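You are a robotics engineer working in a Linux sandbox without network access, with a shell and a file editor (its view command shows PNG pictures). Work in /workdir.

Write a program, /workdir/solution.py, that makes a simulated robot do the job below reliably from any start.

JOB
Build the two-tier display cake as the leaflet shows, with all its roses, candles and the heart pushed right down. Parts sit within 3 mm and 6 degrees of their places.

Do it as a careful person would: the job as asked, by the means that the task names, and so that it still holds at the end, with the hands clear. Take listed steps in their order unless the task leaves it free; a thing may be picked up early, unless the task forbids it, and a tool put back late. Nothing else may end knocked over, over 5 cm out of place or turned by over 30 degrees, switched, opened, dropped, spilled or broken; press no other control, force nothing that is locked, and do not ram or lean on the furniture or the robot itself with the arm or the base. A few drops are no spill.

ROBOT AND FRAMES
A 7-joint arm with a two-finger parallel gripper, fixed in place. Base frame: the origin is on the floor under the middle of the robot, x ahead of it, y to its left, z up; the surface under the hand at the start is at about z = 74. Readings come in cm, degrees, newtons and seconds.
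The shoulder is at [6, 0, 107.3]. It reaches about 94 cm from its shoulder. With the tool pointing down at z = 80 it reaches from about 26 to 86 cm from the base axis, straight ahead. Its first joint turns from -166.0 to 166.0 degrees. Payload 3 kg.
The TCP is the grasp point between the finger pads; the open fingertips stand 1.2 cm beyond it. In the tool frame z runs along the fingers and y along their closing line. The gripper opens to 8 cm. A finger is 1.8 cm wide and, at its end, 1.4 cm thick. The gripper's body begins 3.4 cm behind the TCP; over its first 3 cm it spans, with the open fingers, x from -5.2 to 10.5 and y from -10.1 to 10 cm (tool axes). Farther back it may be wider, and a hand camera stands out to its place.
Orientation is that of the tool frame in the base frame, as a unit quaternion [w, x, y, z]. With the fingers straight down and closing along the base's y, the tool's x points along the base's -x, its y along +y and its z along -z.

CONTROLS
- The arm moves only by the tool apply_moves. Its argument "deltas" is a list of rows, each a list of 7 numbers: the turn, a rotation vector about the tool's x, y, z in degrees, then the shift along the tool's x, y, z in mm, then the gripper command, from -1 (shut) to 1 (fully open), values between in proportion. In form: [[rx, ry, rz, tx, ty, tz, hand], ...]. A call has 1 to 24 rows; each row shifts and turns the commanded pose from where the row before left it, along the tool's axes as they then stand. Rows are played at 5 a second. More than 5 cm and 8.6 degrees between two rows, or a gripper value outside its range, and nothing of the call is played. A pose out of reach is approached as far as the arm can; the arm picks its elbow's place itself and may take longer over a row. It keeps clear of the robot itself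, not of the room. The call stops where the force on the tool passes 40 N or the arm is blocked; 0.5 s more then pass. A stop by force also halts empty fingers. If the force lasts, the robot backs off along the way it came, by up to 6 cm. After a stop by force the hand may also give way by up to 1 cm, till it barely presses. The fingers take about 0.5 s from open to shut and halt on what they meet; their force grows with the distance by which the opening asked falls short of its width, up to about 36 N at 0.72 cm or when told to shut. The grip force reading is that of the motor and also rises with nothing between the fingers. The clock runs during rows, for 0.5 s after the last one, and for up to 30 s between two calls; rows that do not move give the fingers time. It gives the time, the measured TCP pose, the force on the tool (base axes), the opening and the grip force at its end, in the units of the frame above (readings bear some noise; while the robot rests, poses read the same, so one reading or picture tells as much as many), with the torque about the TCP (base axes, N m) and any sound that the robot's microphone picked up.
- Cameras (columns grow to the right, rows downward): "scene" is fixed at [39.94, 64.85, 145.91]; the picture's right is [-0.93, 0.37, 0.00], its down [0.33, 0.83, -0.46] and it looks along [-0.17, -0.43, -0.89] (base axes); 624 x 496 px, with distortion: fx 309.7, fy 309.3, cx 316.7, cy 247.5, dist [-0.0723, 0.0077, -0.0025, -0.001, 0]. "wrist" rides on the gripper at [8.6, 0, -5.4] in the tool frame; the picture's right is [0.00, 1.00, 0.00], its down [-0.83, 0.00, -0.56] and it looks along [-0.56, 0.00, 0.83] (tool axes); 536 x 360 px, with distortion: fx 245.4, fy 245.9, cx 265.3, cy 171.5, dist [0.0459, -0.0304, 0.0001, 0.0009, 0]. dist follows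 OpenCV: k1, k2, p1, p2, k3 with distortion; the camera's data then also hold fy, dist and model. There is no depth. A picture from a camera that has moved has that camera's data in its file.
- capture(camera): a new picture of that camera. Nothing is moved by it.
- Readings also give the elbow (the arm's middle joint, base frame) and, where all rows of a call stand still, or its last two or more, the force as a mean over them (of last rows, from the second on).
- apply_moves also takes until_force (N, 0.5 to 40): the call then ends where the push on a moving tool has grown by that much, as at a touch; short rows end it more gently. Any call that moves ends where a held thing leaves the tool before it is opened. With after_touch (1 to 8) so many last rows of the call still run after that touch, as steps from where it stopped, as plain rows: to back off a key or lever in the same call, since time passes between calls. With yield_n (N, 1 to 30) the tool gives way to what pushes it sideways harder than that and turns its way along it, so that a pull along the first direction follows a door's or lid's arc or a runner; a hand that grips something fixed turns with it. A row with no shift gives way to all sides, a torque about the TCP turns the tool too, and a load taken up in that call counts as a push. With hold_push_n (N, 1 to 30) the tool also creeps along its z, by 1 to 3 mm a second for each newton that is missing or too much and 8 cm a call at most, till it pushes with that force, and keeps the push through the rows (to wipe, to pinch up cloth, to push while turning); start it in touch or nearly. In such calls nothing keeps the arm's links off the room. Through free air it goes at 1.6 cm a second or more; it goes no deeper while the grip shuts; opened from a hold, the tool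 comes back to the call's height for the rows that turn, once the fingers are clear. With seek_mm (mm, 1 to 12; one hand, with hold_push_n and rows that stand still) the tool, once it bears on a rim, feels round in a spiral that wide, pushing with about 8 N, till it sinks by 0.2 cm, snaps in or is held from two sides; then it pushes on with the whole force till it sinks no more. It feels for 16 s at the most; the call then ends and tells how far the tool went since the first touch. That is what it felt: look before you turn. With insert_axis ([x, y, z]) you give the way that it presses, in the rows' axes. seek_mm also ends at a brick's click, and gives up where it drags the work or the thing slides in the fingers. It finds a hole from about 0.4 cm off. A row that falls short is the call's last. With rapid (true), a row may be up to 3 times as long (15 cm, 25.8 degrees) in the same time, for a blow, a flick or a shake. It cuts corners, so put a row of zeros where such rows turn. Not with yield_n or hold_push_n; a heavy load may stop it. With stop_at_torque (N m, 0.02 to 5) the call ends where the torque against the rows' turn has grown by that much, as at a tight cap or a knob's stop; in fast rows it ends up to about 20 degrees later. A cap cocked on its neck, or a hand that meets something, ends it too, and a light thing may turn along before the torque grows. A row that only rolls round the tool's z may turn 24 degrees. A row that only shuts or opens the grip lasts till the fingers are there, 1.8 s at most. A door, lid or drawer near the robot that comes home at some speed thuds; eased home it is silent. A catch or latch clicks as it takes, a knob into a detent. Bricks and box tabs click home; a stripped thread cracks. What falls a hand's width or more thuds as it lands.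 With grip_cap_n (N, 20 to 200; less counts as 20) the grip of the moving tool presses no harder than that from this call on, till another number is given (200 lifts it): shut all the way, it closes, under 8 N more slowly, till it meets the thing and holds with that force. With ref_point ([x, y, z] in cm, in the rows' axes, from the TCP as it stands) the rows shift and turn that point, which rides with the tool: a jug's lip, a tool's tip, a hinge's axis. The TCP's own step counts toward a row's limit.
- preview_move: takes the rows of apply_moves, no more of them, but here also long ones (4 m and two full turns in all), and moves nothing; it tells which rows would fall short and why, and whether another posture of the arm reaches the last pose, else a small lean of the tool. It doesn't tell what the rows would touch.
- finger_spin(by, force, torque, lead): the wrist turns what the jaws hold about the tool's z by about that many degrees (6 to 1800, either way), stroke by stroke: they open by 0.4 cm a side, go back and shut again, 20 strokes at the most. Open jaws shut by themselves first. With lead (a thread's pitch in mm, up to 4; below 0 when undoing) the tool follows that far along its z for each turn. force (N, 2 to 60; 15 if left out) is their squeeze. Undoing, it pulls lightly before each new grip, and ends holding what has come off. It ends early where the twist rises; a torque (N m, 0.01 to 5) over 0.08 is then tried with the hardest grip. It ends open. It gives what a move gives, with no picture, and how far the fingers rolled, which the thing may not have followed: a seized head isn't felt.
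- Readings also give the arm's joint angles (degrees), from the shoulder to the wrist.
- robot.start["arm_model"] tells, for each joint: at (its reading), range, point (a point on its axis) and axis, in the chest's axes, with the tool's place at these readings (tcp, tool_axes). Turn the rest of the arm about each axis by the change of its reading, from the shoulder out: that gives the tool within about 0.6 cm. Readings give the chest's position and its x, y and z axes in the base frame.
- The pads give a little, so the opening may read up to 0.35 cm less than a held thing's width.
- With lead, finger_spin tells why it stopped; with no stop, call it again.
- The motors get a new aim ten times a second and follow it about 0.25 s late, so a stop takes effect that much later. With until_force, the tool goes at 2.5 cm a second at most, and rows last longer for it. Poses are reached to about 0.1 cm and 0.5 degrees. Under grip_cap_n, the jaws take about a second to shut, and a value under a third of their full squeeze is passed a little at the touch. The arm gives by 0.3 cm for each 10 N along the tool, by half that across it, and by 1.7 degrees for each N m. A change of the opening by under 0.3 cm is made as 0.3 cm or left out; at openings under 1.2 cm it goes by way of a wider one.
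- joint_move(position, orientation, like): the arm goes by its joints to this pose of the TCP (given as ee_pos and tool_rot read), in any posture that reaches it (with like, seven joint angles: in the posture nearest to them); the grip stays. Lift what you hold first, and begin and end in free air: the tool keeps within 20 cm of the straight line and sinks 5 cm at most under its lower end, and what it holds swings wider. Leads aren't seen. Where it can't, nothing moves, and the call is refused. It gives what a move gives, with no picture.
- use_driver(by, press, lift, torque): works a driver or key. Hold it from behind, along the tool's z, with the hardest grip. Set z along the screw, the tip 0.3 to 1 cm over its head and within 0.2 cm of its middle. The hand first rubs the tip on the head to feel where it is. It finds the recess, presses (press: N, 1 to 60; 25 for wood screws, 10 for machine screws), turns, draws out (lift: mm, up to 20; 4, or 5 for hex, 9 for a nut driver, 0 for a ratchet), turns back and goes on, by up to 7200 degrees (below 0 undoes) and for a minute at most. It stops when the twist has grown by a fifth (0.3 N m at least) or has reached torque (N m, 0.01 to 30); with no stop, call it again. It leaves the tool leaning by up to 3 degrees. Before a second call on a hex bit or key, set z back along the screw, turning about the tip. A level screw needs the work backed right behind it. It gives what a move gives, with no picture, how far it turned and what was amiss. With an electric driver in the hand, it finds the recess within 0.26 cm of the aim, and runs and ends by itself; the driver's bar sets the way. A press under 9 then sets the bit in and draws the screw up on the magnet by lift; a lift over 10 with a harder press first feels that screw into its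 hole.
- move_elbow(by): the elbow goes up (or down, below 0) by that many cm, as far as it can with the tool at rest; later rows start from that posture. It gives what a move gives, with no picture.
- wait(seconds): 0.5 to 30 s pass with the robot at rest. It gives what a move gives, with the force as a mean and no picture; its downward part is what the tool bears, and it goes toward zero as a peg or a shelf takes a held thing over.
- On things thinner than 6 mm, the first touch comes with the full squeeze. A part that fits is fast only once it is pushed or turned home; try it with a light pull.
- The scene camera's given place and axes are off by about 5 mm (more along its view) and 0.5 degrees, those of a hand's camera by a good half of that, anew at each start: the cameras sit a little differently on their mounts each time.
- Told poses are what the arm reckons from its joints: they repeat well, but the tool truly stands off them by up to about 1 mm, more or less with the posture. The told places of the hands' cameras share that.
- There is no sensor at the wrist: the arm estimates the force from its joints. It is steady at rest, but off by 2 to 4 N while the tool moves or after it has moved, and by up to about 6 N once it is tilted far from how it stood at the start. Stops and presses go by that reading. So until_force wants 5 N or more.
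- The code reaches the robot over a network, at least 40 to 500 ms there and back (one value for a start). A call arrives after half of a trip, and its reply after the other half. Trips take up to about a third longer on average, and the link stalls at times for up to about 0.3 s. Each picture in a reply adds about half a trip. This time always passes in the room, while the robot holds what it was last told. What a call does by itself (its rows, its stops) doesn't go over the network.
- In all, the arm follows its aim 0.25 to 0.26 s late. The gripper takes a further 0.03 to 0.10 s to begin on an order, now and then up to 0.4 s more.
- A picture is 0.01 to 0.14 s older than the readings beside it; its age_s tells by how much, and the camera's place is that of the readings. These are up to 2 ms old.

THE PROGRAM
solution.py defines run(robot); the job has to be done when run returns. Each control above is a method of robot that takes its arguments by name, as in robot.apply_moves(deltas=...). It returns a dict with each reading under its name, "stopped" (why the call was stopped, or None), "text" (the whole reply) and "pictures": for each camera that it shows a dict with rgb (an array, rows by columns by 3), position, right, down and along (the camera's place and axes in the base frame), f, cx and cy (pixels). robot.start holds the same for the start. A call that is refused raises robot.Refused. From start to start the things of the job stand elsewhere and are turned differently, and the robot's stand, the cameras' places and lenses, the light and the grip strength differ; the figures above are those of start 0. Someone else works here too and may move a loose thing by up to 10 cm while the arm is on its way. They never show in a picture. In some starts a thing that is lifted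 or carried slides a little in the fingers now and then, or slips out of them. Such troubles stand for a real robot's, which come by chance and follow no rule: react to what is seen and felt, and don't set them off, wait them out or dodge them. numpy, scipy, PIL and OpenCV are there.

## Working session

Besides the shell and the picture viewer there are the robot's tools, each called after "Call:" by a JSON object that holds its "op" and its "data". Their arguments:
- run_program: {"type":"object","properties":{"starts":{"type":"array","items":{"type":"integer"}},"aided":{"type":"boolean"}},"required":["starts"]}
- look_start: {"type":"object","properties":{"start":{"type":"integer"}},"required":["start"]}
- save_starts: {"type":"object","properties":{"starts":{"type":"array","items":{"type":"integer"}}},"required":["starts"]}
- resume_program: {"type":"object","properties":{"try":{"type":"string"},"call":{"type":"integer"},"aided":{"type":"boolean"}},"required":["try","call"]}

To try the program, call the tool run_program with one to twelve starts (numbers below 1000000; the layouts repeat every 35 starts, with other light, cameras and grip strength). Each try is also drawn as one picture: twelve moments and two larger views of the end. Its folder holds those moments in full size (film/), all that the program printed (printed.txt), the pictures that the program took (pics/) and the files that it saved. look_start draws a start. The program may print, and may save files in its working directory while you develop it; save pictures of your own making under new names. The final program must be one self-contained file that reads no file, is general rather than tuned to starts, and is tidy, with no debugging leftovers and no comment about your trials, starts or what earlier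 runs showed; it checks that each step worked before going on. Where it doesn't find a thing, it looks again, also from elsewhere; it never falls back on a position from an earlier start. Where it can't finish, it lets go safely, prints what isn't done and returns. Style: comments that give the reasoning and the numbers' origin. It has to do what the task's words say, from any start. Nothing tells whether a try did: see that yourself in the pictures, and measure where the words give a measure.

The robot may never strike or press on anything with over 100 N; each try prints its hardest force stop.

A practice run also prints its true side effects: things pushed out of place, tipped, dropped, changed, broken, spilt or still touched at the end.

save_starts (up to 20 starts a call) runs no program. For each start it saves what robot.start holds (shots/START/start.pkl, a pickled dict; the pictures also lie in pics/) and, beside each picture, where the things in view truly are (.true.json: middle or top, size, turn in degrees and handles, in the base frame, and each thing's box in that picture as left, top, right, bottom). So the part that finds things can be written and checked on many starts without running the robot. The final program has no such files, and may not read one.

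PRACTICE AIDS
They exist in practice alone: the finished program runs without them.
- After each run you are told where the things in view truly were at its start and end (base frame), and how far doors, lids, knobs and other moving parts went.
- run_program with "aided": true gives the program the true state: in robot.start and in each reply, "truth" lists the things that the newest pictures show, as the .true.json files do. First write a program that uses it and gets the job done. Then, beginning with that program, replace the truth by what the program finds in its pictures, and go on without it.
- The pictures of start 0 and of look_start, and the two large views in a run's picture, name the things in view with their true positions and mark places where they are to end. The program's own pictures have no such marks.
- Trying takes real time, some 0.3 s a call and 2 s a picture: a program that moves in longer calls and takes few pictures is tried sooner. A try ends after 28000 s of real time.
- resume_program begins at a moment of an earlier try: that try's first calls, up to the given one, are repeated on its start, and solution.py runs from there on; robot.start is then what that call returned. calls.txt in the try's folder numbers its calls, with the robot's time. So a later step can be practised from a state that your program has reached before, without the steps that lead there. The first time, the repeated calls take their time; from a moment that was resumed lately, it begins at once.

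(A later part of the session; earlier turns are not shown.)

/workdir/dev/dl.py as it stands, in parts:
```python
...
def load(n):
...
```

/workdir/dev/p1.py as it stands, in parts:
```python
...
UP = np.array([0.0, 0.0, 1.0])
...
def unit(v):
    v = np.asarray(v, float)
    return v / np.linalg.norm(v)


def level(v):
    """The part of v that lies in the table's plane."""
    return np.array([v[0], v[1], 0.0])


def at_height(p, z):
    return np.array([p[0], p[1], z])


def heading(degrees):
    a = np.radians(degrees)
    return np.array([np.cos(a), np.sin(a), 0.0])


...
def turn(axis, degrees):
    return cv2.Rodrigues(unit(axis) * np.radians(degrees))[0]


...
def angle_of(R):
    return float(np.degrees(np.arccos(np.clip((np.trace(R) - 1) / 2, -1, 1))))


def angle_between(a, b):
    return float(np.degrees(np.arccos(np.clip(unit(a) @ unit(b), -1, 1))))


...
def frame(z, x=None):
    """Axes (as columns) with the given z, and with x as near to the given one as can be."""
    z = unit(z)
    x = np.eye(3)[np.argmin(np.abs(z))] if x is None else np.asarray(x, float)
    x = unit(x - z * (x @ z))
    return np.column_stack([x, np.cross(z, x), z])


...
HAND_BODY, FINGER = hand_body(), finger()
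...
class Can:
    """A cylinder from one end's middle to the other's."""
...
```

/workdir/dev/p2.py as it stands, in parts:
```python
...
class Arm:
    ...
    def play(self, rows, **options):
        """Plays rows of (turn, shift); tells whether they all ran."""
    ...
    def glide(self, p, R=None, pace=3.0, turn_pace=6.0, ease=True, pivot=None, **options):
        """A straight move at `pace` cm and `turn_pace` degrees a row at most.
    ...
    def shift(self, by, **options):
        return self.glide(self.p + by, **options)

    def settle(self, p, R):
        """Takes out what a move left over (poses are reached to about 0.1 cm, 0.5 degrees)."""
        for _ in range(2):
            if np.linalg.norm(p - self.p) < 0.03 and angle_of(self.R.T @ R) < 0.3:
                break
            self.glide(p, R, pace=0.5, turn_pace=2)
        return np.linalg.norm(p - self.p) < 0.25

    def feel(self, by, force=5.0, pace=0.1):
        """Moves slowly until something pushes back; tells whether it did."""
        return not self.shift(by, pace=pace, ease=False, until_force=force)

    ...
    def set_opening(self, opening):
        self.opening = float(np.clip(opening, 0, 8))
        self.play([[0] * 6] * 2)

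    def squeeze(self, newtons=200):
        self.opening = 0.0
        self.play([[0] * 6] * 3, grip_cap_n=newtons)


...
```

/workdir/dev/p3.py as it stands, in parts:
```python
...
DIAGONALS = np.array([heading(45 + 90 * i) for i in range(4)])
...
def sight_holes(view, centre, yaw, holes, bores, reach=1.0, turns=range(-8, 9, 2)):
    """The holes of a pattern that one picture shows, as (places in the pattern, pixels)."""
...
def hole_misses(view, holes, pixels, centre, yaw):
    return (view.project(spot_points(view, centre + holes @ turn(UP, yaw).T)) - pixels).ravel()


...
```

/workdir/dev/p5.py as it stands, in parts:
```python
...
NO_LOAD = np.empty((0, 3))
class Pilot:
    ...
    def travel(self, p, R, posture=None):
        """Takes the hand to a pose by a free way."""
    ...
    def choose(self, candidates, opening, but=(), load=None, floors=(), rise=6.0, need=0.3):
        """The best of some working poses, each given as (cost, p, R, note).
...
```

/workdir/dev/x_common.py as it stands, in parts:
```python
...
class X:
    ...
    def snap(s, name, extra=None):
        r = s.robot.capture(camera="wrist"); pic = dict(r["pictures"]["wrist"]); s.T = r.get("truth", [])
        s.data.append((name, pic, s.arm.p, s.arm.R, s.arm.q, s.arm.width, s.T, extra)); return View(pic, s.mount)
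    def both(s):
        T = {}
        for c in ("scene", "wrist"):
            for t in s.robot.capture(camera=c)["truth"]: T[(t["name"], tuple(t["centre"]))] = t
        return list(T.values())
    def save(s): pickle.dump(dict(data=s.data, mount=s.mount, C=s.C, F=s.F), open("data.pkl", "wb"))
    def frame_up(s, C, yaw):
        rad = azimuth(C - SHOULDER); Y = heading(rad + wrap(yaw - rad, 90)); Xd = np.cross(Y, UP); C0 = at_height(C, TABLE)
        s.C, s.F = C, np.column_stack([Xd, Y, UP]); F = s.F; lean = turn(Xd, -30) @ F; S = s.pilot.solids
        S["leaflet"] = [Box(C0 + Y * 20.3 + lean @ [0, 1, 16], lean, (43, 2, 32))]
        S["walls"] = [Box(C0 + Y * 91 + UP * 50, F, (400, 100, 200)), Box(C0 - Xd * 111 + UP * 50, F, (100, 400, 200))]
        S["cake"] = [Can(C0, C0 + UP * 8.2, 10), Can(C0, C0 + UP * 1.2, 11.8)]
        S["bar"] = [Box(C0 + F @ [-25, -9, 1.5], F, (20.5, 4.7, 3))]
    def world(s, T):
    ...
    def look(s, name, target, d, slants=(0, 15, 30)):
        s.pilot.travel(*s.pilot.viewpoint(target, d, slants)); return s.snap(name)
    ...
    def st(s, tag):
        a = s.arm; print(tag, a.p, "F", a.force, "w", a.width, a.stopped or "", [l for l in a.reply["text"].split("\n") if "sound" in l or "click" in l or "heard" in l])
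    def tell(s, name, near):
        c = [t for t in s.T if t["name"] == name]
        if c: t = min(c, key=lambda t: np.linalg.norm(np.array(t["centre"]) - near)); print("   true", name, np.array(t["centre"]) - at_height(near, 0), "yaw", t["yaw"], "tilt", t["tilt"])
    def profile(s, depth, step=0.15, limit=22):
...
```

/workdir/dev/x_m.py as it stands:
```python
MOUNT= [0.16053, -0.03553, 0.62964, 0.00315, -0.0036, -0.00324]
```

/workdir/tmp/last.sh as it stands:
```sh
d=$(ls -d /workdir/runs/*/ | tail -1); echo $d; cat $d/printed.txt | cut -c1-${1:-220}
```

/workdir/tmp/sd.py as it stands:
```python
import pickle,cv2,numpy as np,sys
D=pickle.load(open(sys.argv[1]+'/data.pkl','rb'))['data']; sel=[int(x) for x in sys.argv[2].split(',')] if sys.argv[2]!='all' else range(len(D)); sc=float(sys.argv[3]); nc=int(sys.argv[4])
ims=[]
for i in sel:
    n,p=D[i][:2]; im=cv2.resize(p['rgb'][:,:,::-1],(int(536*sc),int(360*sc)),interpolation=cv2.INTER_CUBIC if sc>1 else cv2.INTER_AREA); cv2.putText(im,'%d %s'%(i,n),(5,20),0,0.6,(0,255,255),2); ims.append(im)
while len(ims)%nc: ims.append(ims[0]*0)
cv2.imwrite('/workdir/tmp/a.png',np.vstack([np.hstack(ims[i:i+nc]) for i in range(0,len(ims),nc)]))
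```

```bash
cd /workdir; python3 tmp/sd.py runs/018_start2 1,2,3,4,5,7,28,29,30,31,32,33 0.75 4; cp tmp/a.png tmp/b.png; python3 tmp/sd.py runs/017_start2 5,6,7,8,9,11,26,28 0.75 4; python3 -c "
import cv2,numpy as np
cv2.imwrite('tmp/a.png',np.vstack([cv2.imread('tmp/a.png'),cv2.imread('tmp/b.png')]))"
```

```text
(no output)
```

View /workdir/tmp/a.png

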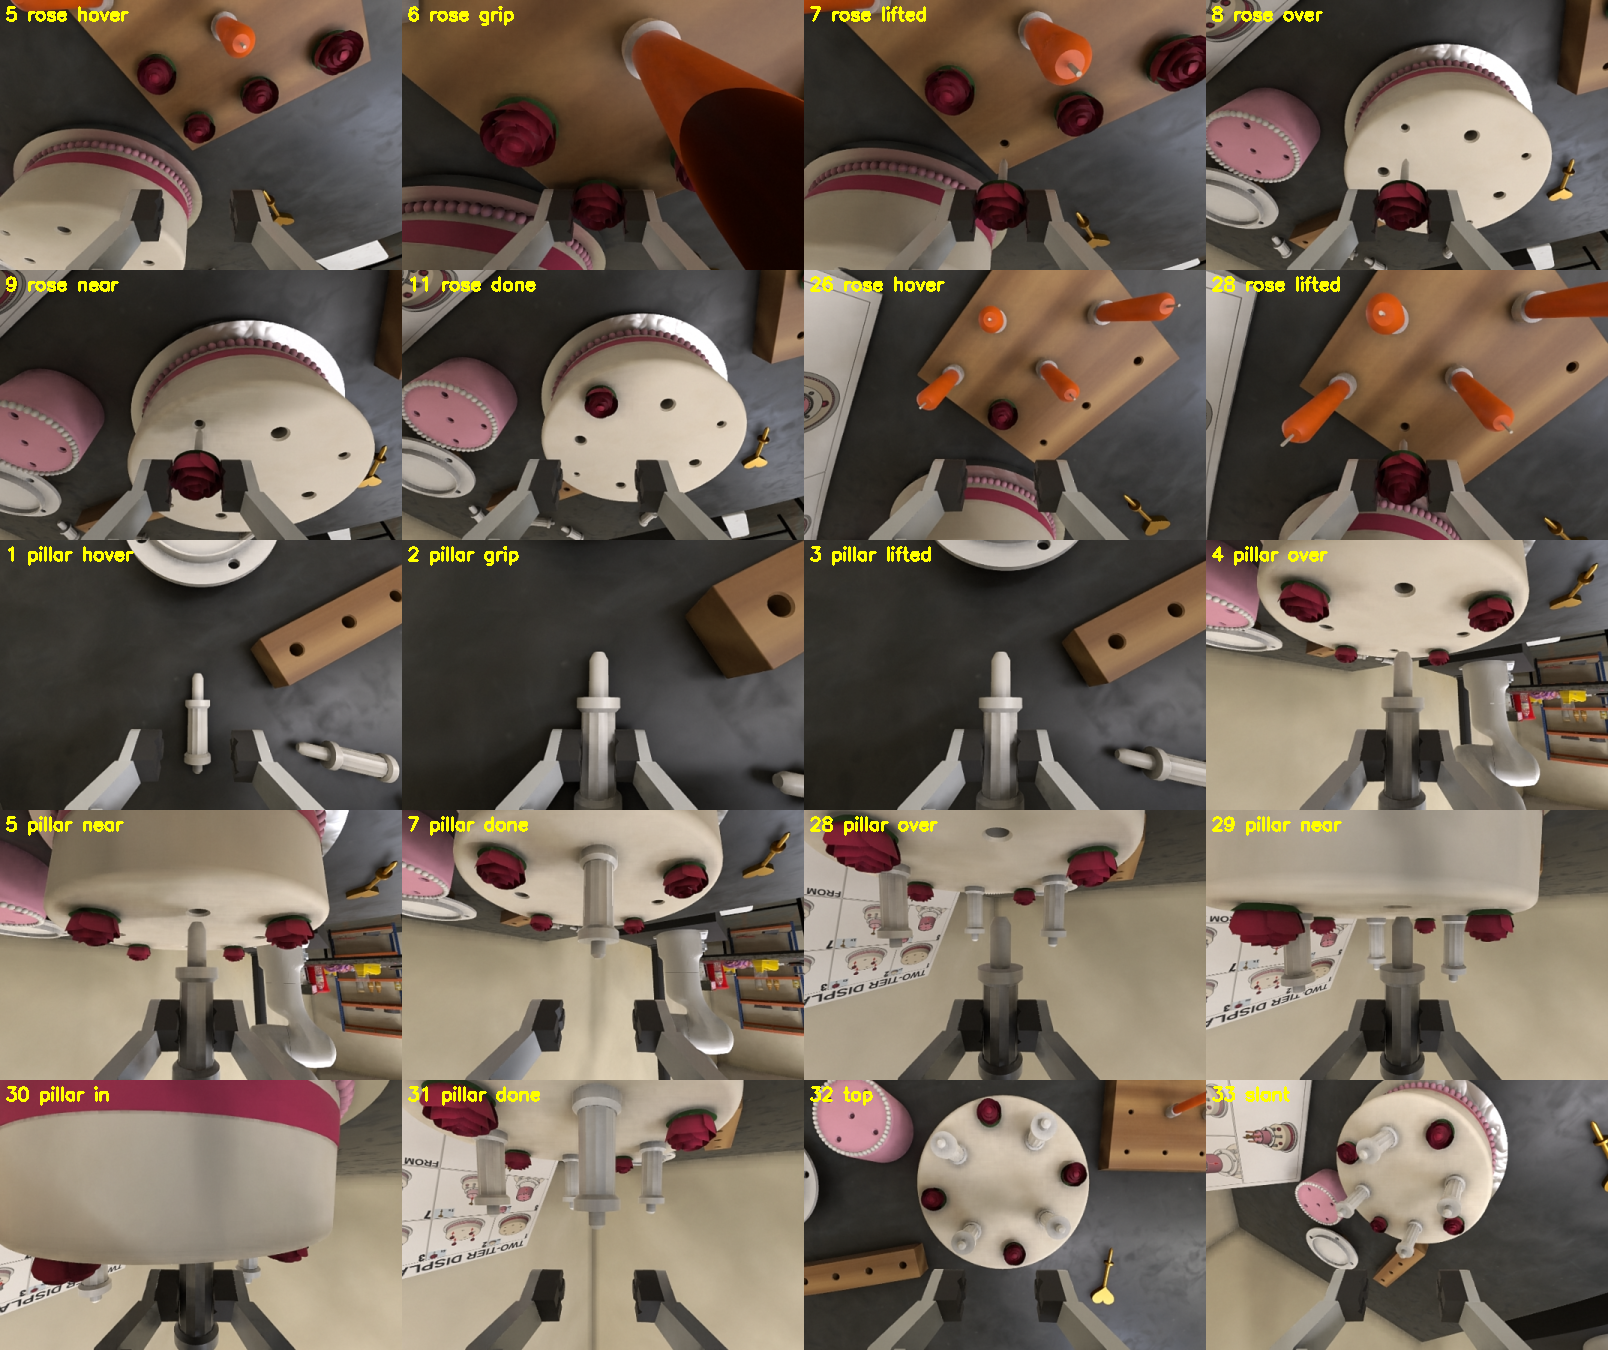

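```bash
cd /workdir/dev && cat > x3.py <<'E'

def tier_grasps(top, slope=20, rolls=(42, 46, 50)):
    out = []
    w = 5 / np.cos(np.radians(slope)) + 0.3
    for b in range(0, 360, 15):
        down = heading(b) * np.cos(np.radians(slope)) - UP * np.sin(np.radians(slope))
        for side in (1, -1):
            y = side * down; z0 = unit(-UP + y * y[2]); x0 = np.cross(y, z0)
            for th in rolls:
                z = z0 * np.cos(np.radians(th)) + x0 * np.sin(np.radians(th)); R = np.column_stack([np.cross(y, z), y, z])
                out.append((abs(th - 46) / 10, top - R @ [-0.85, -side * w / 2, 1.15], R, (b, side, th)))
    return out, w
def run(robot):
    x = X(robot); arm, pilot = x.arm, x.pilot
    x.mount = np.array(MOUNT); x.frame_up(np.array([63.47, -8.12, 82.2]), 0.1)
    try:
        T = x.both(); x.world(T)
        t = [t for t in T if t["name"] == "separator plate"][0]; P = at_height(t["centre"], 77.4); c = []
        for k in range(4):
            for d in (0, -15, 15):
                out = heading(t["yaw"] + 90 * k + d)
                for s in (1, -1):
                    for a in (0, 15, -15, 30, -30):
                        R = turn(out, a) @ frame(-UP, s * np.cross(out, UP)); low = (FINGER @ R.T)[:, 2].min()
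                        c.append((abs(a) / 10 + abs(d) / 30, P + out * 5.33 + UP * (0.15 - low), R, None))
        cost, p, R, _, q = pilot.choose(c, 2.0, (t["key"],), rise=7); print("plate", cost, angle_between(R[:, 2], -UP))
        arm.set_opening(2.0); pilot.travel(p + UP * 7, R, q); x.snap("plate hover"); arm.glide(p + UP, R); arm.settle(p + UP, R); print(arm.feel(-UP * 1.5, pace=0.1), arm.p - p); arm.shift(UP * 0.25, pace=0.2); arm.squeeze(); x.st("  grip"); print(arm.p - p)
        cen = arm.R.T @ (P - arm.p); Rp = arm.R.T @ turn(UP, t["yaw"]); x.snap("plate grip"); arm.shift(UP * 0.6, pace=0.15); arm.shift(UP * 5, pace=1); x.snap("plate lifted"); x.tell("separator plate", arm.p + arm.R @ cen); x.st("lifted")
        del pilot.solids[t["key"]]; pilot.load = cen + np.array([heading(a) * 7.5 for a in range(0, 360, 20)]) @ Rp.T
        c = []
        for k in range(4):
            Ri = x.F @ turn(UP, 90 * k) @ Rp.T; c.append((angle_of(Ri.T @ arm.R) / 90, at_height(x.C, 87.65) - Ri @ cen, Ri, k))
        cost, p, R, k, q = pilot.choose(c, 2.0, (), NO_LOAD, rise=7); print("place", cost, k)
        pilot.travel(p + UP * 7, R, q); x.snap("plate over"); x.tell("separator plate", x.C)
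        for off in ((0.3, 0), (0, 0.2), (-0.15, 0), (0, 0)):
            o = np.array([*off, 0]); arm.glide(p + o + UP * 1.5, R); arm.settle(p + o + UP * 1.5, R); x.snap("plate near"); x.tell("separator plate", x.C); x.profile(2.0, 0.15, 9); x.snap("plate in"); x.tell("separator plate", x.C); x.tell("display cake", x.C)
            if any(off): arm.shift(UP * 1.5, pace=0.3)
        arm.set_opening(2.0); pilot.load = NO_LOAD; arm.shift(UP * 7); x.snap("plate done"); x.tell("separator plate", x.C); T = x.both(); x.world(T)
        x.look("plate top", at_height(x.C, 87.6), 20)
        t = [t for t in T if t["name"] == "top tier"][0]; top = at_height(t["centre"], 79.5)
        pilot.solids[t["key"]] = [Can(at_height(top, 74), top - UP * 0.3, 4.8)]
        c, w = tier_grasps(top); cost, p, R, note, q = pilot.choose(c, w, (), floors=(t["key"],), rise=7); print("tier", cost, note)
        arm.set_opening(w); pilot.travel(p + UP * 7, R, q); x.snap("tier hover"); arm.glide(p + UP * 0.6, R); arm.settle(p + UP * 0.6, R); print(arm.feel(-UP * 1.2, pace=0.06), arm.p - p); x.st("touch"); arm.squeeze(20); x.st("  grip")
        cen = arm.R.T @ (top - arm.p); Rp = arm.R.T @ turn(UP, t["yaw"]); x.snap("tier grip"); x.tell("top tier", top); arm.shift(UP * 0.6, pace=0.1); arm.shift(UP * 3, pace=0.5); x.snap("tier lifted"); x.tell("top tier", arm.p + arm.R @ cen); x.st("lifted")
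        del pilot.solids[t["key"]]; R = arm.R
        arm.glide(at_height(arm.p, 93.15 + 3 + (arm.p - (arm.p + R @ cen))[2]), pace=1.5); x.snap("tier high"); x.tell("top tier", arm.p + arm.R @ cen)
        p = at_height(x.C, 93.15) - R @ cen; arm.glide(p + UP * 3, R, pace=1.5); x.snap("tier over"); x.tell("top tier", x.C); x.st("over")
        tt = [t for t in x.T if t["name"] == "top tier"][0]; o = level(x.C - np.array(tt["centre"]))
        arm.glide(p + o + UP * 1.5, R); arm.settle(p + o + UP * 1.5, R); x.snap("tier near"); x.profile(2.4, 0.15, 6); x.snap("tier in"); x.tell("top tier", x.C)
        arm.set_opening(w + 0.6); x.snap("tier open"); x.tell("top tier", x.C); arm.shift(UP * 7); x.snap("tier done"); x.tell("top tier", x.C); x.world(x.both()); x.look("tier top", at_height(x.C, 93.15), 18)
    finally:
        x.save()
E
cat p1.py p2.py p3.py p5.py x_common.py x_m.py x3.py > ../solution.py; tail -1 ../runs/018_start2/calls.txt
```

```text
400 471.3 s capture
```

Call:
{"op": "resume_program", "data": {"try": "018_start2", "call": 400, "aided": true}}

```text
start 2: the program ran to its end; ended at 642 s after 138 calls; force stops 0; side effects: none; picture: runs/019_start2/film.png
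truly, at the start (base frame, cm): cake pillar middle [53.3, 34.3, 75.1], turned -118.0 degrees; sugar rose middle [65.3, -25.7, 76.7], turned -101.0 degrees; cake pillar middle [35.3, 21.2, 75.1], turned -86.0 degrees; sugar rose middle [64.3, -30.8, 76.7], turned -101.0 degrees; cake pillar middle [35.2, 0.6, 75.1], turned -142.0 degrees; sugar rose middle [63.2, -35.9, 76.7], turned -101.0 degrees; cake pillar middle [44.7, 24.7, 75.1], turned -41.0 degrees; sugar rose middle [70.4, -26.8, 76.7], turned -101.0 degrees; separator plate middle [70.0, 25.0, 77.6], turned -46.0 degrees; top tier middle [75.3, 8.8, 76.7], turned -90.0 degrees; heart topper middle [46.5, -22.2, 74.6], turned -106.0 degrees; cake candle middle [69.4, -31.9, 78.9], turned -101.0 degrees; cake candle middle [68.3, -36.9, 78.9], turned -101.0 degrees; cake candle middle [75.5, -27.8, 78.9], turned -101.0 degrees; cake candle middle [74.5, -32.9, 78.9], turned -101.0 degrees; display cake middle [63.6, -8.0, 78.1], turned -90.0 degrees
truly, at the end (base frame, cm): cake pillar middle [67.9, -12.5, 83.9], turned -129.0 degrees; cake pillar middle [67.8, -3.7, 83.9], turned -89.0 degrees; sugar rose middle [63.5, -0.3, 81.9], turned -131.0 degrees; cake pillar middle [59.0, -3.8, 83.9], turned 127.0 degrees; sugar rose middle [55.7, -8.1, 81.9], turned -101.0 degrees; cake pillar middle [59.1, -12.5, 83.9], turned 151.0 degrees; sugar rose middle [63.4, -16.0, 81.9], turned -57.0 degrees; separator plate middle [63.5, -8.2, 87.8], turned -89.0 degrees; top tier middle [78.3, 8.5, 76.7], turned -86.0 degrees; heart topper middle [46.5, -22.2, 74.6], turned -106.0 degrees; cake candle middle [69.4, -31.9, 78.9], turned -101.0 degrees; cake candle middle [68.3, -37.0, 78.9], turned -101.0 degrees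; cake candle middle [75.5, -27.8, 78.9], turned -101.0 degrees; cake candle middle [74.5, -32.9, 78.9], turned -101.0 degrees; display cake middle [63.5, -8.1, 78.1], turned -90.0 degrees; leaflet middle [93.1, -8.8, 87.3], turned -90.0 degrees
684231673915 0
   true separator plate [ 0.03  0.02 94.6 ] yaw -89.0 tilt 2
   true separator plate [ 0.33 -0.08 89.2 ] yaw -89.0 tilt 2
    0.11:0.0/0.0 0.28:0.8/0.8 0.45:1.0/0.6 0.55:1.9/1.7 0.60:3.7/0.4 0.62:6.2/0.5 0.65:9.9/1.3
   true separator plate [ 0.33 -0.18 88.7 ] yaw -89.0 tilt 0
   true display cake [ 0.03  0.02 78.1 ] yaw -90.0 tilt 0
   true separator plate [ 0.03  0.12 89.3 ] yaw -89.0 tilt 1
    0.10:0.0/0.0 0.26:-1.1/1.0 0.40:-0.8/0.9 0.55:0.6/1.9 0.68:1.8/1.8 0.89:0.6/2.6 1.02:0.0/0.8 1.18:-0.0/2.9 1.30:0.5/2.2 1.48:0.3/2.2 1.57:2.4/2.7 1.58:6.0/2.9 1.58:8.2/3.1
   true separator plate [ 0.03  0.12 87.8 ] yaw -89.0 tilt 0
   true display cake [ 0.03  0.02 78.1 ] yaw -90.0 tilt 0
   true separator plate [-0.17  0.02 89.2 ] yaw -89.0 tilt 2
    0.17:0.0/0.0 0.27:-0.1/2.2 0.45:-0.1/1.2 0.58:-0.9/2.7 0.78:0.0/1.8 0.89:-0.2/2.2 1.05:-1.1/1.6 1.18:-0.1/1.9 1.31:1.2/2.1 1.45:-0.0/1.5 1.52:1.6/1.4 1.52:4.1/1.8 1.52:8.1/3.1
   true separator plate [-0.07  0.02 87.8 ] yaw -89.0 tilt 0
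   true display cake [ 0.03  0.02 78.1 ] yaw -90.0 tilt 0
   true separator plate [ 0.03 -0.08 89.2 ] yaw -89.0 tilt 1
    0.11:0.0/0.0 0.24:1.9/1.3 0.37:0.9/1.3 0.52:1.3/1.6 0.68:1.0/1.1 0.81:0.1/2.0 1.00:-0.4/2.5 1.17:0.3/1.1 1.27:1.8/1.2 1.37:1.9/3.0 1.51:3.0/3.4 1.51:6.0/4.0 1.51:8.0/4.4
   true separator plate [ 0.03 -0.08 87.8 ] yaw -89.0 tilt 0
   true display cake [ 0.03  0.02 78.1 ] yaw -90.0 tilt 0
   true separator plate [ 0.03 -0.08 87.8 ] yaw -89.0 tilt 0
tier 0.06022116779479788 (150, 1, 46)
True [ 0.04 -0.08 -0.09]
touch [72.75 10.49 79.77] F [0.3 1.  1.1] w 5.61 stopped in row 16: the force on the tool changed by as much as was asked; the commanded pose now lies on the row's line, as far along as the tool got []
  grip [72.74 10.52 79.82] F [0.61 0.47 1.19] w 4.8  []
   true top tier [ 0.   0.  76.7] yaw -91.0 tilt 0
   true top tier [ 2.94 -0.31 76.7 ] yaw -86.0 tilt 0
lifted [72.8  10.53 83.24] F [ 2.1  2.9 -0.8] w 0.0  []
   true top tier [ 2.85 -0.2  76.7 ] yaw -86.0 tilt 0
   true top tier [14.83 16.62 76.7 ] yaw -86.0 tilt 0
over [60.85 -6.33 96.38] F [-1.8  0.6 -0.8] w 0.0  []
    0.17:0.0/0.0 0.29:1.6/0.2 0.48:1.7/0.6 0.59:2.1/0.8 0.78:3.1/1.0 0.88:2.4/1.5 1.08:3.1/0.8 1.20:3.1/1.0 1.38:1.0/1.1 1.46:2.0/0.8 1.64:0.8/0.1 1.84:0.1/0.2 1.92:0.6/0.8 2.13:1.9/0.7 2.24:2.3/1.0 2.43:3.2/1.2
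   true top tier [14.83 16.62 76.7 ] yaw -86.0 tilt 0
   true top tier [14.83 16.62 76.7 ] yaw -86.0 tilt 0
   true top tier [14.83 16.62 76.7 ] yaw -86.0 tilt 0
```

```bash
cd /workdir; bash tmp/last.sh | head -24
```

```text
/workdir/runs/019_start2/
plate 0.0003182633853117598 0.0
True [-0.04  0.01 -0.19]
  grip [73.67 21.16 78.81] F [0.12 2.06 0.18] w 0.3  []
[-0.03 -0.01  0.06]
   true separator plate [-0.   -0.01 83.1 ] yaw -46.0 tilt 1
lifted [73.68 21.16 84.41] F [0.6 1.  0.3] w 0.3  []
place 0.48941684231673915 0
   true separator plate [ 0.03  0.02 94.6 ] yaw -89.0 tilt 2
   true separator plate [ 0.33 -0.08 89.2 ] yaw -89.0 tilt 2
    0.11:0.0/0.0 0.28:0.8/0.8 0.45:1.0/0.6 0.55:1.9/1.7 0.60:3.7/0.4 0.62:6.2/0.5 0.65:9.9/1.3
   true separator plate [ 0.33 -0.18 88.7 ] yaw -89.0 tilt 0
   true display cake [ 0.03  0.02 78.1 ] yaw -90.0 tilt 0
   true separator plate [ 0.03  0.12 89.3 ] yaw -89.0 tilt 1
    0.10:0.0/0.0 0.26:-1.1/1.0 0.40:-0.8/0.9 0.55:0.6/1.9 0.68:1.8/1.8 0.89:0.6/2.6 1.02:0.0/0.8 1.18:-0.0/2.9 1.30:0.5/2.2 1.48:0.3/2.2 1.57:2.4/2.7 1.58:6.0/2.9 1.58:8.2/3.1
   true separator plate [ 0.03  0.12 87.8 ] yaw -89.0 tilt 0
   true display cake [ 0.03  0.02 78.1 ] yaw -90.0 tilt 0
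   true separator plate [-0.17  0.02 89.2 ] yaw -89.0 tilt 2
    0.17:0.0/0.0 0.27:-0.1/2.2 0.45:-0.1/1.2 0.58:-0.9/2.7 0.78:0.0/1.8 0.89:-0.2/2.2 1.05:-1.1/1.6 1.18:-0.1/1.9 1.31:1.2/2.1 1.45:-0.0/1.5 1.52:1.6/1.4 1.52:4.1/1.8 1.52:8.1/3.1
   true separator plate [-0.07  0.02 87.8 ] yaw -89.0 tilt 0
   true display cake [ 0.03  0.02 78.1 ] yaw -90.0 tilt 0
   true separator plate [ 0.03 -0.08 89.2 ] yaw -89.0 tilt 1
    0.11:0.0/0.0 0.24:1.9/1.3 0.37:0.9/1.3 0.52:1.3/1.6 0.68:1.0/1.1 0.81:0.1/2.0 1.00:-0.4/2.5 1.17:0.3/1.1 1.27:1.8/1.2 1.37:1.9/3.0 1.51:3.0/3.4 1.51:6.0/4.0 1.51:8.0/4.4
   true separator plate [ 0.03 -0.08 87.8 ] yaw -89.0 tilt 0
```

```bash
cd /workdir; for r in 006 007 008 009 010 011; do echo == $r; grep -v "^$" runs/${r}_start1/printed.txt | cut -c1-170 | head -22; done 2>/dev/null | head -120
```

```text
== 006
down [69.29, 10.71, 78.25] F [-1.8, 0.3, 1.0] None T [-0.1, -0.2, -0.04] w 8.01 0.0 stopped in row 4: the force on the tool passed its limit at 40 N (the readings are fro
in [70.7, 10.01, 76.95] F [1.1, 5.2, 3.2] None T [-0.53, 0.28, -0.04] w 8.01 0.1 None ['stops so far: 1, the hardest at 40 N']
[([74.5, 9.1, 76.7], -90.0, 0)]
shut [70.73, 9.98, 76.87] F [0.7, 3.4, 2.0] [0.85, 4.06, 2.23] T [-0.36, 0.31, -0.04] w 0.0 23.8 None ['stops so far: 1, the hardest at 40 N']
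[([76.5, 8.5, 76.7], -105.0, 0)]
lift [70.66, 9.89, 80.88] F [0.2, -0.3, -1.2] None T [0.01, 0.11, -0.02] w 0.0 23.8 None ['stops so far: 1, the hardest at 40 N']
[([76.5, 8.5, 76.7], -105.0, 0)]
wait [70.65, 9.9, 80.85] F [0.1, -0.1, -1.0] [0.1, -0.1, -1.11] T [0.01, 0.12, -0.03] w 0.0 23.8 None ['stops so far: 1, the hardest at 40 N']
[([76.5, 8.5, 76.7], -105.0, 0)]
[76.8  8.5 76.7]
down [71.58, 9.91, 76.79] F [-0.5, -0.2, 0.5] None T [-0.11, -0.07, -0.13] w 7.95 0.1 None ['stops so far: 1, the hardest at 40 N']
in [73.32, 9.44, 76.79] F [0.8, -0.6, -0.8] None T [-0.06, 0.08, -0.02] w 7.95 0.0 None ['stops so far: 1, the hardest at 40 N']
[([77.1, 8.5, 76.7], -105.0, 0)]
shut [73.3, 9.49, 76.77] F [-0.1, -0.3, -1.4] [-0.26, -0.46, -1.26] T [0.04, 0.01, 0.04] w 0.0 0.1 None ['stops so far: 1, the hardest at 40 N']
[([79.2, 8.1, 76.7], -103.0, 0)]
lift [73.27, 9.48, 80.73] F [-1.7, -1.6, -1.2] None T [0.2, -0.16, -0.1] w 0.0 0.1 None ['stops so far: 1, the hardest at 40 N']
[([79.2, 8.1, 76.7], -103.0, 0)]
wait [73.29, 9.48, 80.74] F [-1.4, -1.4, -1.0] [-1.53, -1.43, -0.99] T [0.19, -0.14, -0.09] w 0.0 0.1 None ['stops so far: 1, the hardest at 40 N']
[([79.2, 8.1, 76.7], -103.0, 0)]
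[79.2  8.1 76.7]
touch [66.08, 24.72, 78.56] F [0.0, 0.0, -0.1] None T [-0.03, 0.19, 0.11] w 1.99 0.1 stopped in row 13: the force on the tool changed by as much as was asked; the command
up [66.01, 24.65, 78.66] F [-0.1, 0.2, -1.0] None T [-0.05, 0.15, 0.08] w 1.99 0.0 None ['stops so far: 1, the hardest at 40 N']
== 007
table 74.06 [-0.3, -0.9, -1.0] True
cake 82.17 [-1.5, -0.4, 0.6] True
tier c 79.45 [-0.4, 0.0, 1.9] True
tier bead 79.45 [0.7, -0.3, 0.4] True
tier bead 79.46 [-2.1, -1.1, 1.4] True
plate c 77.34 [-0.4, -1.5, 1.5] True
plate ring 78.12 [-0.7, 0.0, 1.6] True
[-0.617297   62.29928362  6.77566853 62.62202071 16.4114071  88.79535848
 31.        ]
down [68.78, 12.46, 79.33] F [-0.4, -1.0, 1.8] None T [0.12, -0.1, 0.08] w 7.95 0.1 stopped in row 11: the force on the tool changed by as much as was asked; the commande
in [69.36, 12.02, 79.24] F [-0.2, -0.1, 4.6] None T [-0.2, -0.19, -0.13] w 7.95 0.1 stopped in row 5: the force on the tool changed by as much as was asked; the commanded
[([75.3, 8.3, 76.7], -90.0, 0)]
in [69.49, 12.03, 79.25] F [1.2, -0.9, 0.8] None T [0.14, 0.18, -0.1] w 7.95 0.0 stopped in row 3: the force on the tool changed by as much as was asked; the commanded po
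[([75.7, 8.2, 76.7], -90.0, 0)]
in [69.84, 11.81, 79.22] F [-0.4, -2.0, 4.3] None T [0.09, -0.28, -0.2] w 7.95 0.1 stopped in row 4: the force on the tool changed by as much as was asked; the commanded 
[([76.2, 7.9, 76.7], -90.0, 0)]
in [70.23, 11.66, 79.18] F [-0.3, 0.6, 2.7] None T [-0.13, -0.16, -0.13] w 7.95 0.1 stopped in row 4: the force on the tool changed by as much as was asked; the commanded
[([76.8, 7.5, 76.7], -91.0, 0)]
shut [70.22, 11.65, 79.18] F [0.3, 0.3, 0.9] [0.26, 0.22, 1.0] T [-0.06, -0.07, -0.11] w 0.0 0.1 None ['stops so far: 1, the hardest at 40 N']
[([76.8, 7.5, 76.7], -91.0, 0)]
lift [70.22, 11.62, 83.22] F [-0.2, -1.5, -0.2] None T [0.11, -0.03, -0.14] w 0.0 0.1 None ['stops so far: 1, the hardest at 40 N']
[([76.8, 7.5, 76.7], -91.0, 0)]
== 008
low side box 25 1.38 [-0.6, -1.3, -0.6] [0.09, 0.0, 0.2]
low side box 35 1.4 [-1.5, 0.4, 1.3] [0.04, 0.04, 0.07]
low side box 45 1.38 [-2.0, -0.1, 0.2] [0.01, -0.03, 0.06]
low side box 55 1.55 [0.4, -0.1, -0.5] [-0.04, 0.01, 0.11]
low side box 65 2.69 [-1.4, -0.4, 0.6] [-0.15, 0.03, -0.02]
low side box 75 3.77 [-1.8, -0.7, 1.6] [-0.19, 0.02, -0.07]
low side cam 25 1.37 [-1.1, 1.6, 0.1] [-0.12, -0.06, 0.03]
low side cam 35 1.4 [0.0, 0.9, 0.0] [-0.11, 0.04, 0.08]
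low side cam 45 3.1 [0.8, 0.1, 0.0] [-0.06, 0.09, 0.08]
low side cam 55 4.82 [-0.5, -1.1, -0.5] [0.0, 0.04, 0.07]
low side cam 65 6.78 [-0.7, 1.1, 0.2] [-0.13, 0.17, -0.06]
low side cam 75 8.58 [-1.4, 1.0, 0.6] [-0.08, 0.04, -0.19]
low side y 15 1.41 [-1.0, 0.1, 0.9] [-0.05, 0.04, 0.09]
low side y 25 1.55 [-1.2, 0.6, 1.5] [-0.14, 0.04, 0.02]
low side y 35 2.35 [-0.3, 0.8, 0.2] [-0.06, 0.1, 0.05]
low side y 45 3.96 [0.9, 0.6, -1.2] [0.01, 0.08, 0.1]
press [63.6, -8.0, 83.36] F [-0.2, -0.6, 1.1] [-0.17, -0.59, 1.17] T [0.16, 0.04, 0.19] w 0.0 23.9 []
drag [63.62, -7.97, 83.36] F [-3.7, -10.0, 11.3] None T [0.12, 0.19, 0.28] w 0.0 23.9 []
drag [63.7, -7.29, 83.36] F [-2.5, -10.0, 9.8] None T [0.11, -0.08, 0.19] w 0.0 23.6 []
drag [63.73, -6.81, 83.35] F [-4.5, -11.4, 11.0] None T [0.0, -0.04, 0.18] w 0.0 23.8 []
drag [63.85, -5.89, 83.35] F [-0.6, -4.0, 11.6] None T [0.0, 0.09, 0.01] w 0.0 23.4 []
== 009
down [73.26, 14.34, 78.24] F [0.1, -0.8, -0.3] None T [0.11, 0.15, -0.02] w 8.01 0.1 []
in [73.57, 12.58, 78.21] F [0.3, 0.7, 0.3] None T [-0.07, 0.17, 0.03] w 8.01 0.0 []
[([74.3, 8.9, 76.7], -90.0, 0)]
w7.7 [73.55, 12.61, 78.2] F [-0.9, -0.4, 0.5] [-0.33, -0.08, 0.33] T [-0.01, 0.03, 0.09] w 7.7 0.1 []
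[([74.3, 8.7, 76.7], -90.0, 0)]
w7.7 [73.55, 12.61, 78.2] F [-0.7, -0.5, 0.3] [-0.78, -0.45, 0.37] T [0.0, 0.03, 0.09] w 7.7 0.1 []
[([74.3, 8.7, 76.7], -90.0, 0)]
w7.4 [73.56, 12.61, 78.2] F [-0.7, -0.4, 0.5] [-0.73, -0.37, 0.4] T [0.0, 0.03, 0.09] w 7.39 0.1 []
[([74.4, 8.7, 76.7], -91.0, 0)]
w7.0 [73.55, 12.6, 78.2] F [-0.7, -0.5, 0.4] [-0.74, -0.46, 0.4] T [0.0, 0.04, 0.09] w 7.0 0.1 []
[([74.4, 8.4, 76.7], -91.0, 0)]
lift [73.57, 12.58, 81.17] F [-1.0, 0.0, -0.1] None T [0.06, -0.1, -0.18] w 7.0 0.2 []
[([74.4, 8.4, 76.7], -91.0, 0)]
[74.4  8.3 76.7]
down [72.47, 13.43, 78.22] F [0.3, -0.5, 1.6] None T [0.11, 0.11, 0.12] w 8.01 0.0 []
in [73.19, 11.66, 78.16] F [0.6, -0.6, 0.8] None T [0.0, 0.23, 0.09] w 8.01 0.0 []
[([74.5, 8.2, 76.7], -90.0, 0)]
w7.2 [73.2, 11.68, 78.16] F [0.7, -0.6, 1.0] [0.59, -0.56, 0.79] T [0.01, 0.23, 0.08] w 7.2 0.1 []
[([74.7, 7.5, 76.7], -85.0, 0)]
w7.2 [73.2, 11.68, 78.16] F [0.7, -0.6, 0.7] [0.62, -0.56, 0.83] T [0.0, 0.23, 0.08] w 7.2 0.0 []
[([74.7, 7.5, 76.7], -85.0, 0)]
lift [73.19, 11.69, 81.14] F [0.4, -0.4, -1.4] None T [0.06, 0.02, -0.15] w 7.2 0.1 []
== 010
25 35 [-0.51983679  0.42261826  0.74240388] [ 22.  67.  -7.  53. -21.  92.   1.]
down [72.67, 11.85, 79.39] F [-0.6, -2.5, 0.3] None T [0.26, -0.03, 0.03] w 5.91 0.1 ['stopped in row 12: the force on the tool changed by as much as was asked; the comma
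corner [ 0.16  0.03 -0.18]
[([74.3, 9.0, 76.7], -90.0, 0)]
shut [72.63, 11.86, 79.66] F [0.5, -1.4, 5.4] [-0.12, -2.37, 4.29] T [0.26, 0.13, -0.19] w 4.9 17.5 []
[([74.3, 9.1, 76.7], -89.0, 0)]
lift [72.55, 11.81, 80.32] F [-0.6, -1.0, -2.2] None T [-0.04, -0.11, -0.11] w 2.55 0.1 ['stopped in row 1: the held thing left the tool; the commanded pose is now the me
[([75.1, 7.7, 76.7], -88.0, 0)]
wait [72.67, 11.88, 80.8] F [0.0, -1.3, 8.6] [0.39, -1.1, 8.67] T [0.08, 0.02, -0.16] w 0.0 1.0 []
[([75.4, 7.2, 76.8], -87.0, 0)]
[75.5  7.2 76.7]
18 35 [-0.54550361  0.30901699  0.77905989] [ 16.  71.  -1.  45. -22.  96.  -5.]
down [73.95, 9.88, 79.82] F [-0.5, -1.9, 0.6] None T [0.15, -0.09, 0.0] w 5.63 0.0 ['stopped in row 10: the force on the tool changed by as much as was asked; the command
corner [ 0.06 -0.01 -0.15]
[([75.6, 7.2, 76.7], -87.0, 0)]
shut [73.93, 9.9, 79.93] F [-0.3, -1.8, 3.4] [-0.35, -1.98, 2.32] T [0.06, -0.19, -0.03] w 4.73 18.4 []
[([75.5, 7.3, 76.7], -87.0, 0)]
lift [73.95, 9.87, 80.79] F [-0.9, -0.8, 0.3] None T [0.11, -0.08, -0.16] w 3.56 0.1 ['stopped in row 1: the held thing left the tool; the commanded pose is now the measu
[([76.1, 6.3, 76.7], -86.0, 0)]
wait [73.95, 9.9, 80.91] F [-0.4, -1.0, 2.6] [-0.06, -0.94, 2.56] T [0.15, -0.13, -0.12] w 0.0 9.9 []
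[([76.6, 5.4, 76.7], -85.0, 0)]
[76.7  5.4 76.7]
== 011
press [75.15, 10.41, 80.67] F [0.1, -0.5, 0.0] [-0.1, -0.4, 0.08] T [0.1, 0.03, 0.02] w 0.0 23.8 []
drag [75.12  9.74 80.68] [ 3.4  1.8 20.3] -0.16 [([74.2, 8.3, 76.7], -90.0, 0)] [([63.6, -8.0, 78.1], -90.0, 0)]
drag [74.61  9.05 80.65] [ 3.4  4.2 20.6] -0.26 [([73.7, 7.6, 76.7], -90.0, 0)] [([63.6, -8.0, 78.1], -90.0, 0)]
drag [74.11  8.36 80.65] [ 3.4  3.7 19.6] -0.25 [([73.2, 6.9, 76.7], -90.0, 0)] [([63.6, -8.0, 78.1], -90.0, 0)]
drag [73.64  7.47 80.66] [ 3.5  3.6 20.1] -0.24 [([72.8, 6.0, 76.7], -90.0, 0)] [([63.6, -8.0, 78.1], -90.0, 0)]
```

```bash
cd /workdir/dev && grep -n "capture" ../runs/019_start2/calls.txt | sed -n '/^4[7-9][0-9]\|^50/p' | tr '\n' ';'; python3 - <<'E'
import pickle
D=pickle.load(open('/workdir/runs/019_start2/data.pkl','rb'))
print([d[0] for d in D['data']])
E
cat > x4.py <<'E'

TIER_HOLES = np.vstack([np.zeros(3), 3.39 * DIAGONALS]); TIER_BORES = np.full(5, 0.26)
def tier_pose(v, c, yaw, reach=2.5, turns=range(-44, 46, 3)):
    h, px, c, yaw = sight_holes(v, c, yaw, TIER_HOLES, TIER_BORES, reach, turns)
    g = least_squares(lambda u: hole_misses(v, h, px, at_height(u, c[2]), u[2]), [*c[:2], yaw])
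    return at_height(g.x, c[2]), g.x[2], len(h)
def pinch(b, side, slope, th):
    y = side * (heading(b) * np.cos(np.radians(slope)) - UP * np.sin(np.radians(slope))); z0 = unit(-UP + y * y[2]); x0 = np.cross(y, z0)
    z = z0 * np.cos(np.radians(th)) + x0 * np.sin(np.radians(th)); return np.column_stack([np.cross(y, z), y, z])
def run(robot):
    x = X(robot); arm, pilot = x.arm, x.pilot
    x.mount = np.array(MOUNT); x.frame_up(np.array([63.47, -8.12, 82.2]), 0.1)
    try:
        T = x.both(); x.world(T); t = [t for t in T if t["name"] == "top tier"][0]; top = at_height(t["centre"], 79.5); yaw = 0
        for slope, th, press, cap in TRIALS:
            pilot.solids[t["key"]] = [Can(at_height(top, 74), top - UP * 0.3, 4.8)]
            w = 5 / np.cos(np.radians(slope)) + 0.15; k = np.array([-0.85, -w / 2, 1.15]); R = pinch(150, 1, slope, th)
            arm.set_opening(w); pilot.travel(top - R @ k + UP * 5, R); top, yaw, n = tier_pose(x.snap("hover"), top, yaw)
            p = top - R @ k; arm.glide(p + UP * 0.4, R); arm.settle(p + UP * 0.4, R); f0 = arm.force
            arm.glide(p - UP * (0.15 + press * 0.025), pace=0.15); d0 = arm.p - p
            b = heading(150); s = np.cross(UP, b); rows = []
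            for m in (s, -2 * s, s, b, -2 * b, b): rows += [[0, 0, 0, *(arm.R.T @ m * 1.2)]] * 2
            arm.play(rows + [[0] * 6] * 2); d1 = arm.p - p; f1 = (arm.force - f0)[2]
            arm.opening = w - 1.5; arm.play([[0] * 6] * 6, grip_cap_n=cap); d2 = arm.p - p; ws = [arm.width]; f2 = (arm.force - f0)[2]
            arm.shift(UP * 0.9, pace=0.1); ws.append(arm.width); arm.shift(UP * 1.0, pace=0.5); ws.append(arm.width)
            held = arm.width > w - 1.35; tt = None
            if held:
                x.snap("lifted"); tt = [u for u in x.T if u["name"] == "top tier"][0]["tilt"]
                arm.play([[0] * 6] * 24); ws.append(arm.width)
                arm.play([[0, 0, 0, *(arm.R.T @ UP * u)] for u in (30, -30) * 4]); ws.append(arm.width)
                arm.play([[0, 0, 0, *(arm.R.T @ s * u)] for u in (20, -20) * 4]); ws.append(arm.width)
                arm.glide(p, R, pace=0.4)
            print(slope, th, press, cap, "z %.2f %.2f %.2f F %.0f %.0f" % (d0[2], d1[2], d2[2], f1, f2), "w", ws, "gf", arm.reply["grip_force"], "tilt", tt)
            arm.set_opening(w + 0.3); arm.shift(UP * 4)
    finally:
        x.save()
E
echo 'TRIALS=[(s,th,5,c) for s,th,c in [(20,46,20),(23,46,20),(26,46,20),(29,46,20),(23,36,20),(23,52,20),(20,46,200),(23,46,200),(26,46,200),(29,46,200),(17,46,200),(23,28,200)]]' > x_t.py
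cat p1.py p2.py p3.py p5.py x_common.py x_m.py x_t.py x4.py > ../solution.py
```

```text
472:472 556.8 s capture;486:486 573.5 s capture;489:489 577.3 s capture;490:490 577.5 s capture;491:491 577.8 s capture;493:493 581.8 s capture;496:496 586.2 s capture;502:502 595.1 s capture;505:505 599.8 s capture;507:507 603.5 s capture;509:509 608.6 s capture;['plate hover', 'plate grip', 'plate lifted', 'plate over', 'plate near', 'plate in', 'plate near', 'plate in', 'plate near', 'plate in', 'plate near', 'plate in', 'plate done', 'plate top', 'tier hover', 'tier grip', 'tier lifted', 'tier high', 'tier over', 'tier near', 'tier in', 'tier open', 'tier done', 'tier top']
```

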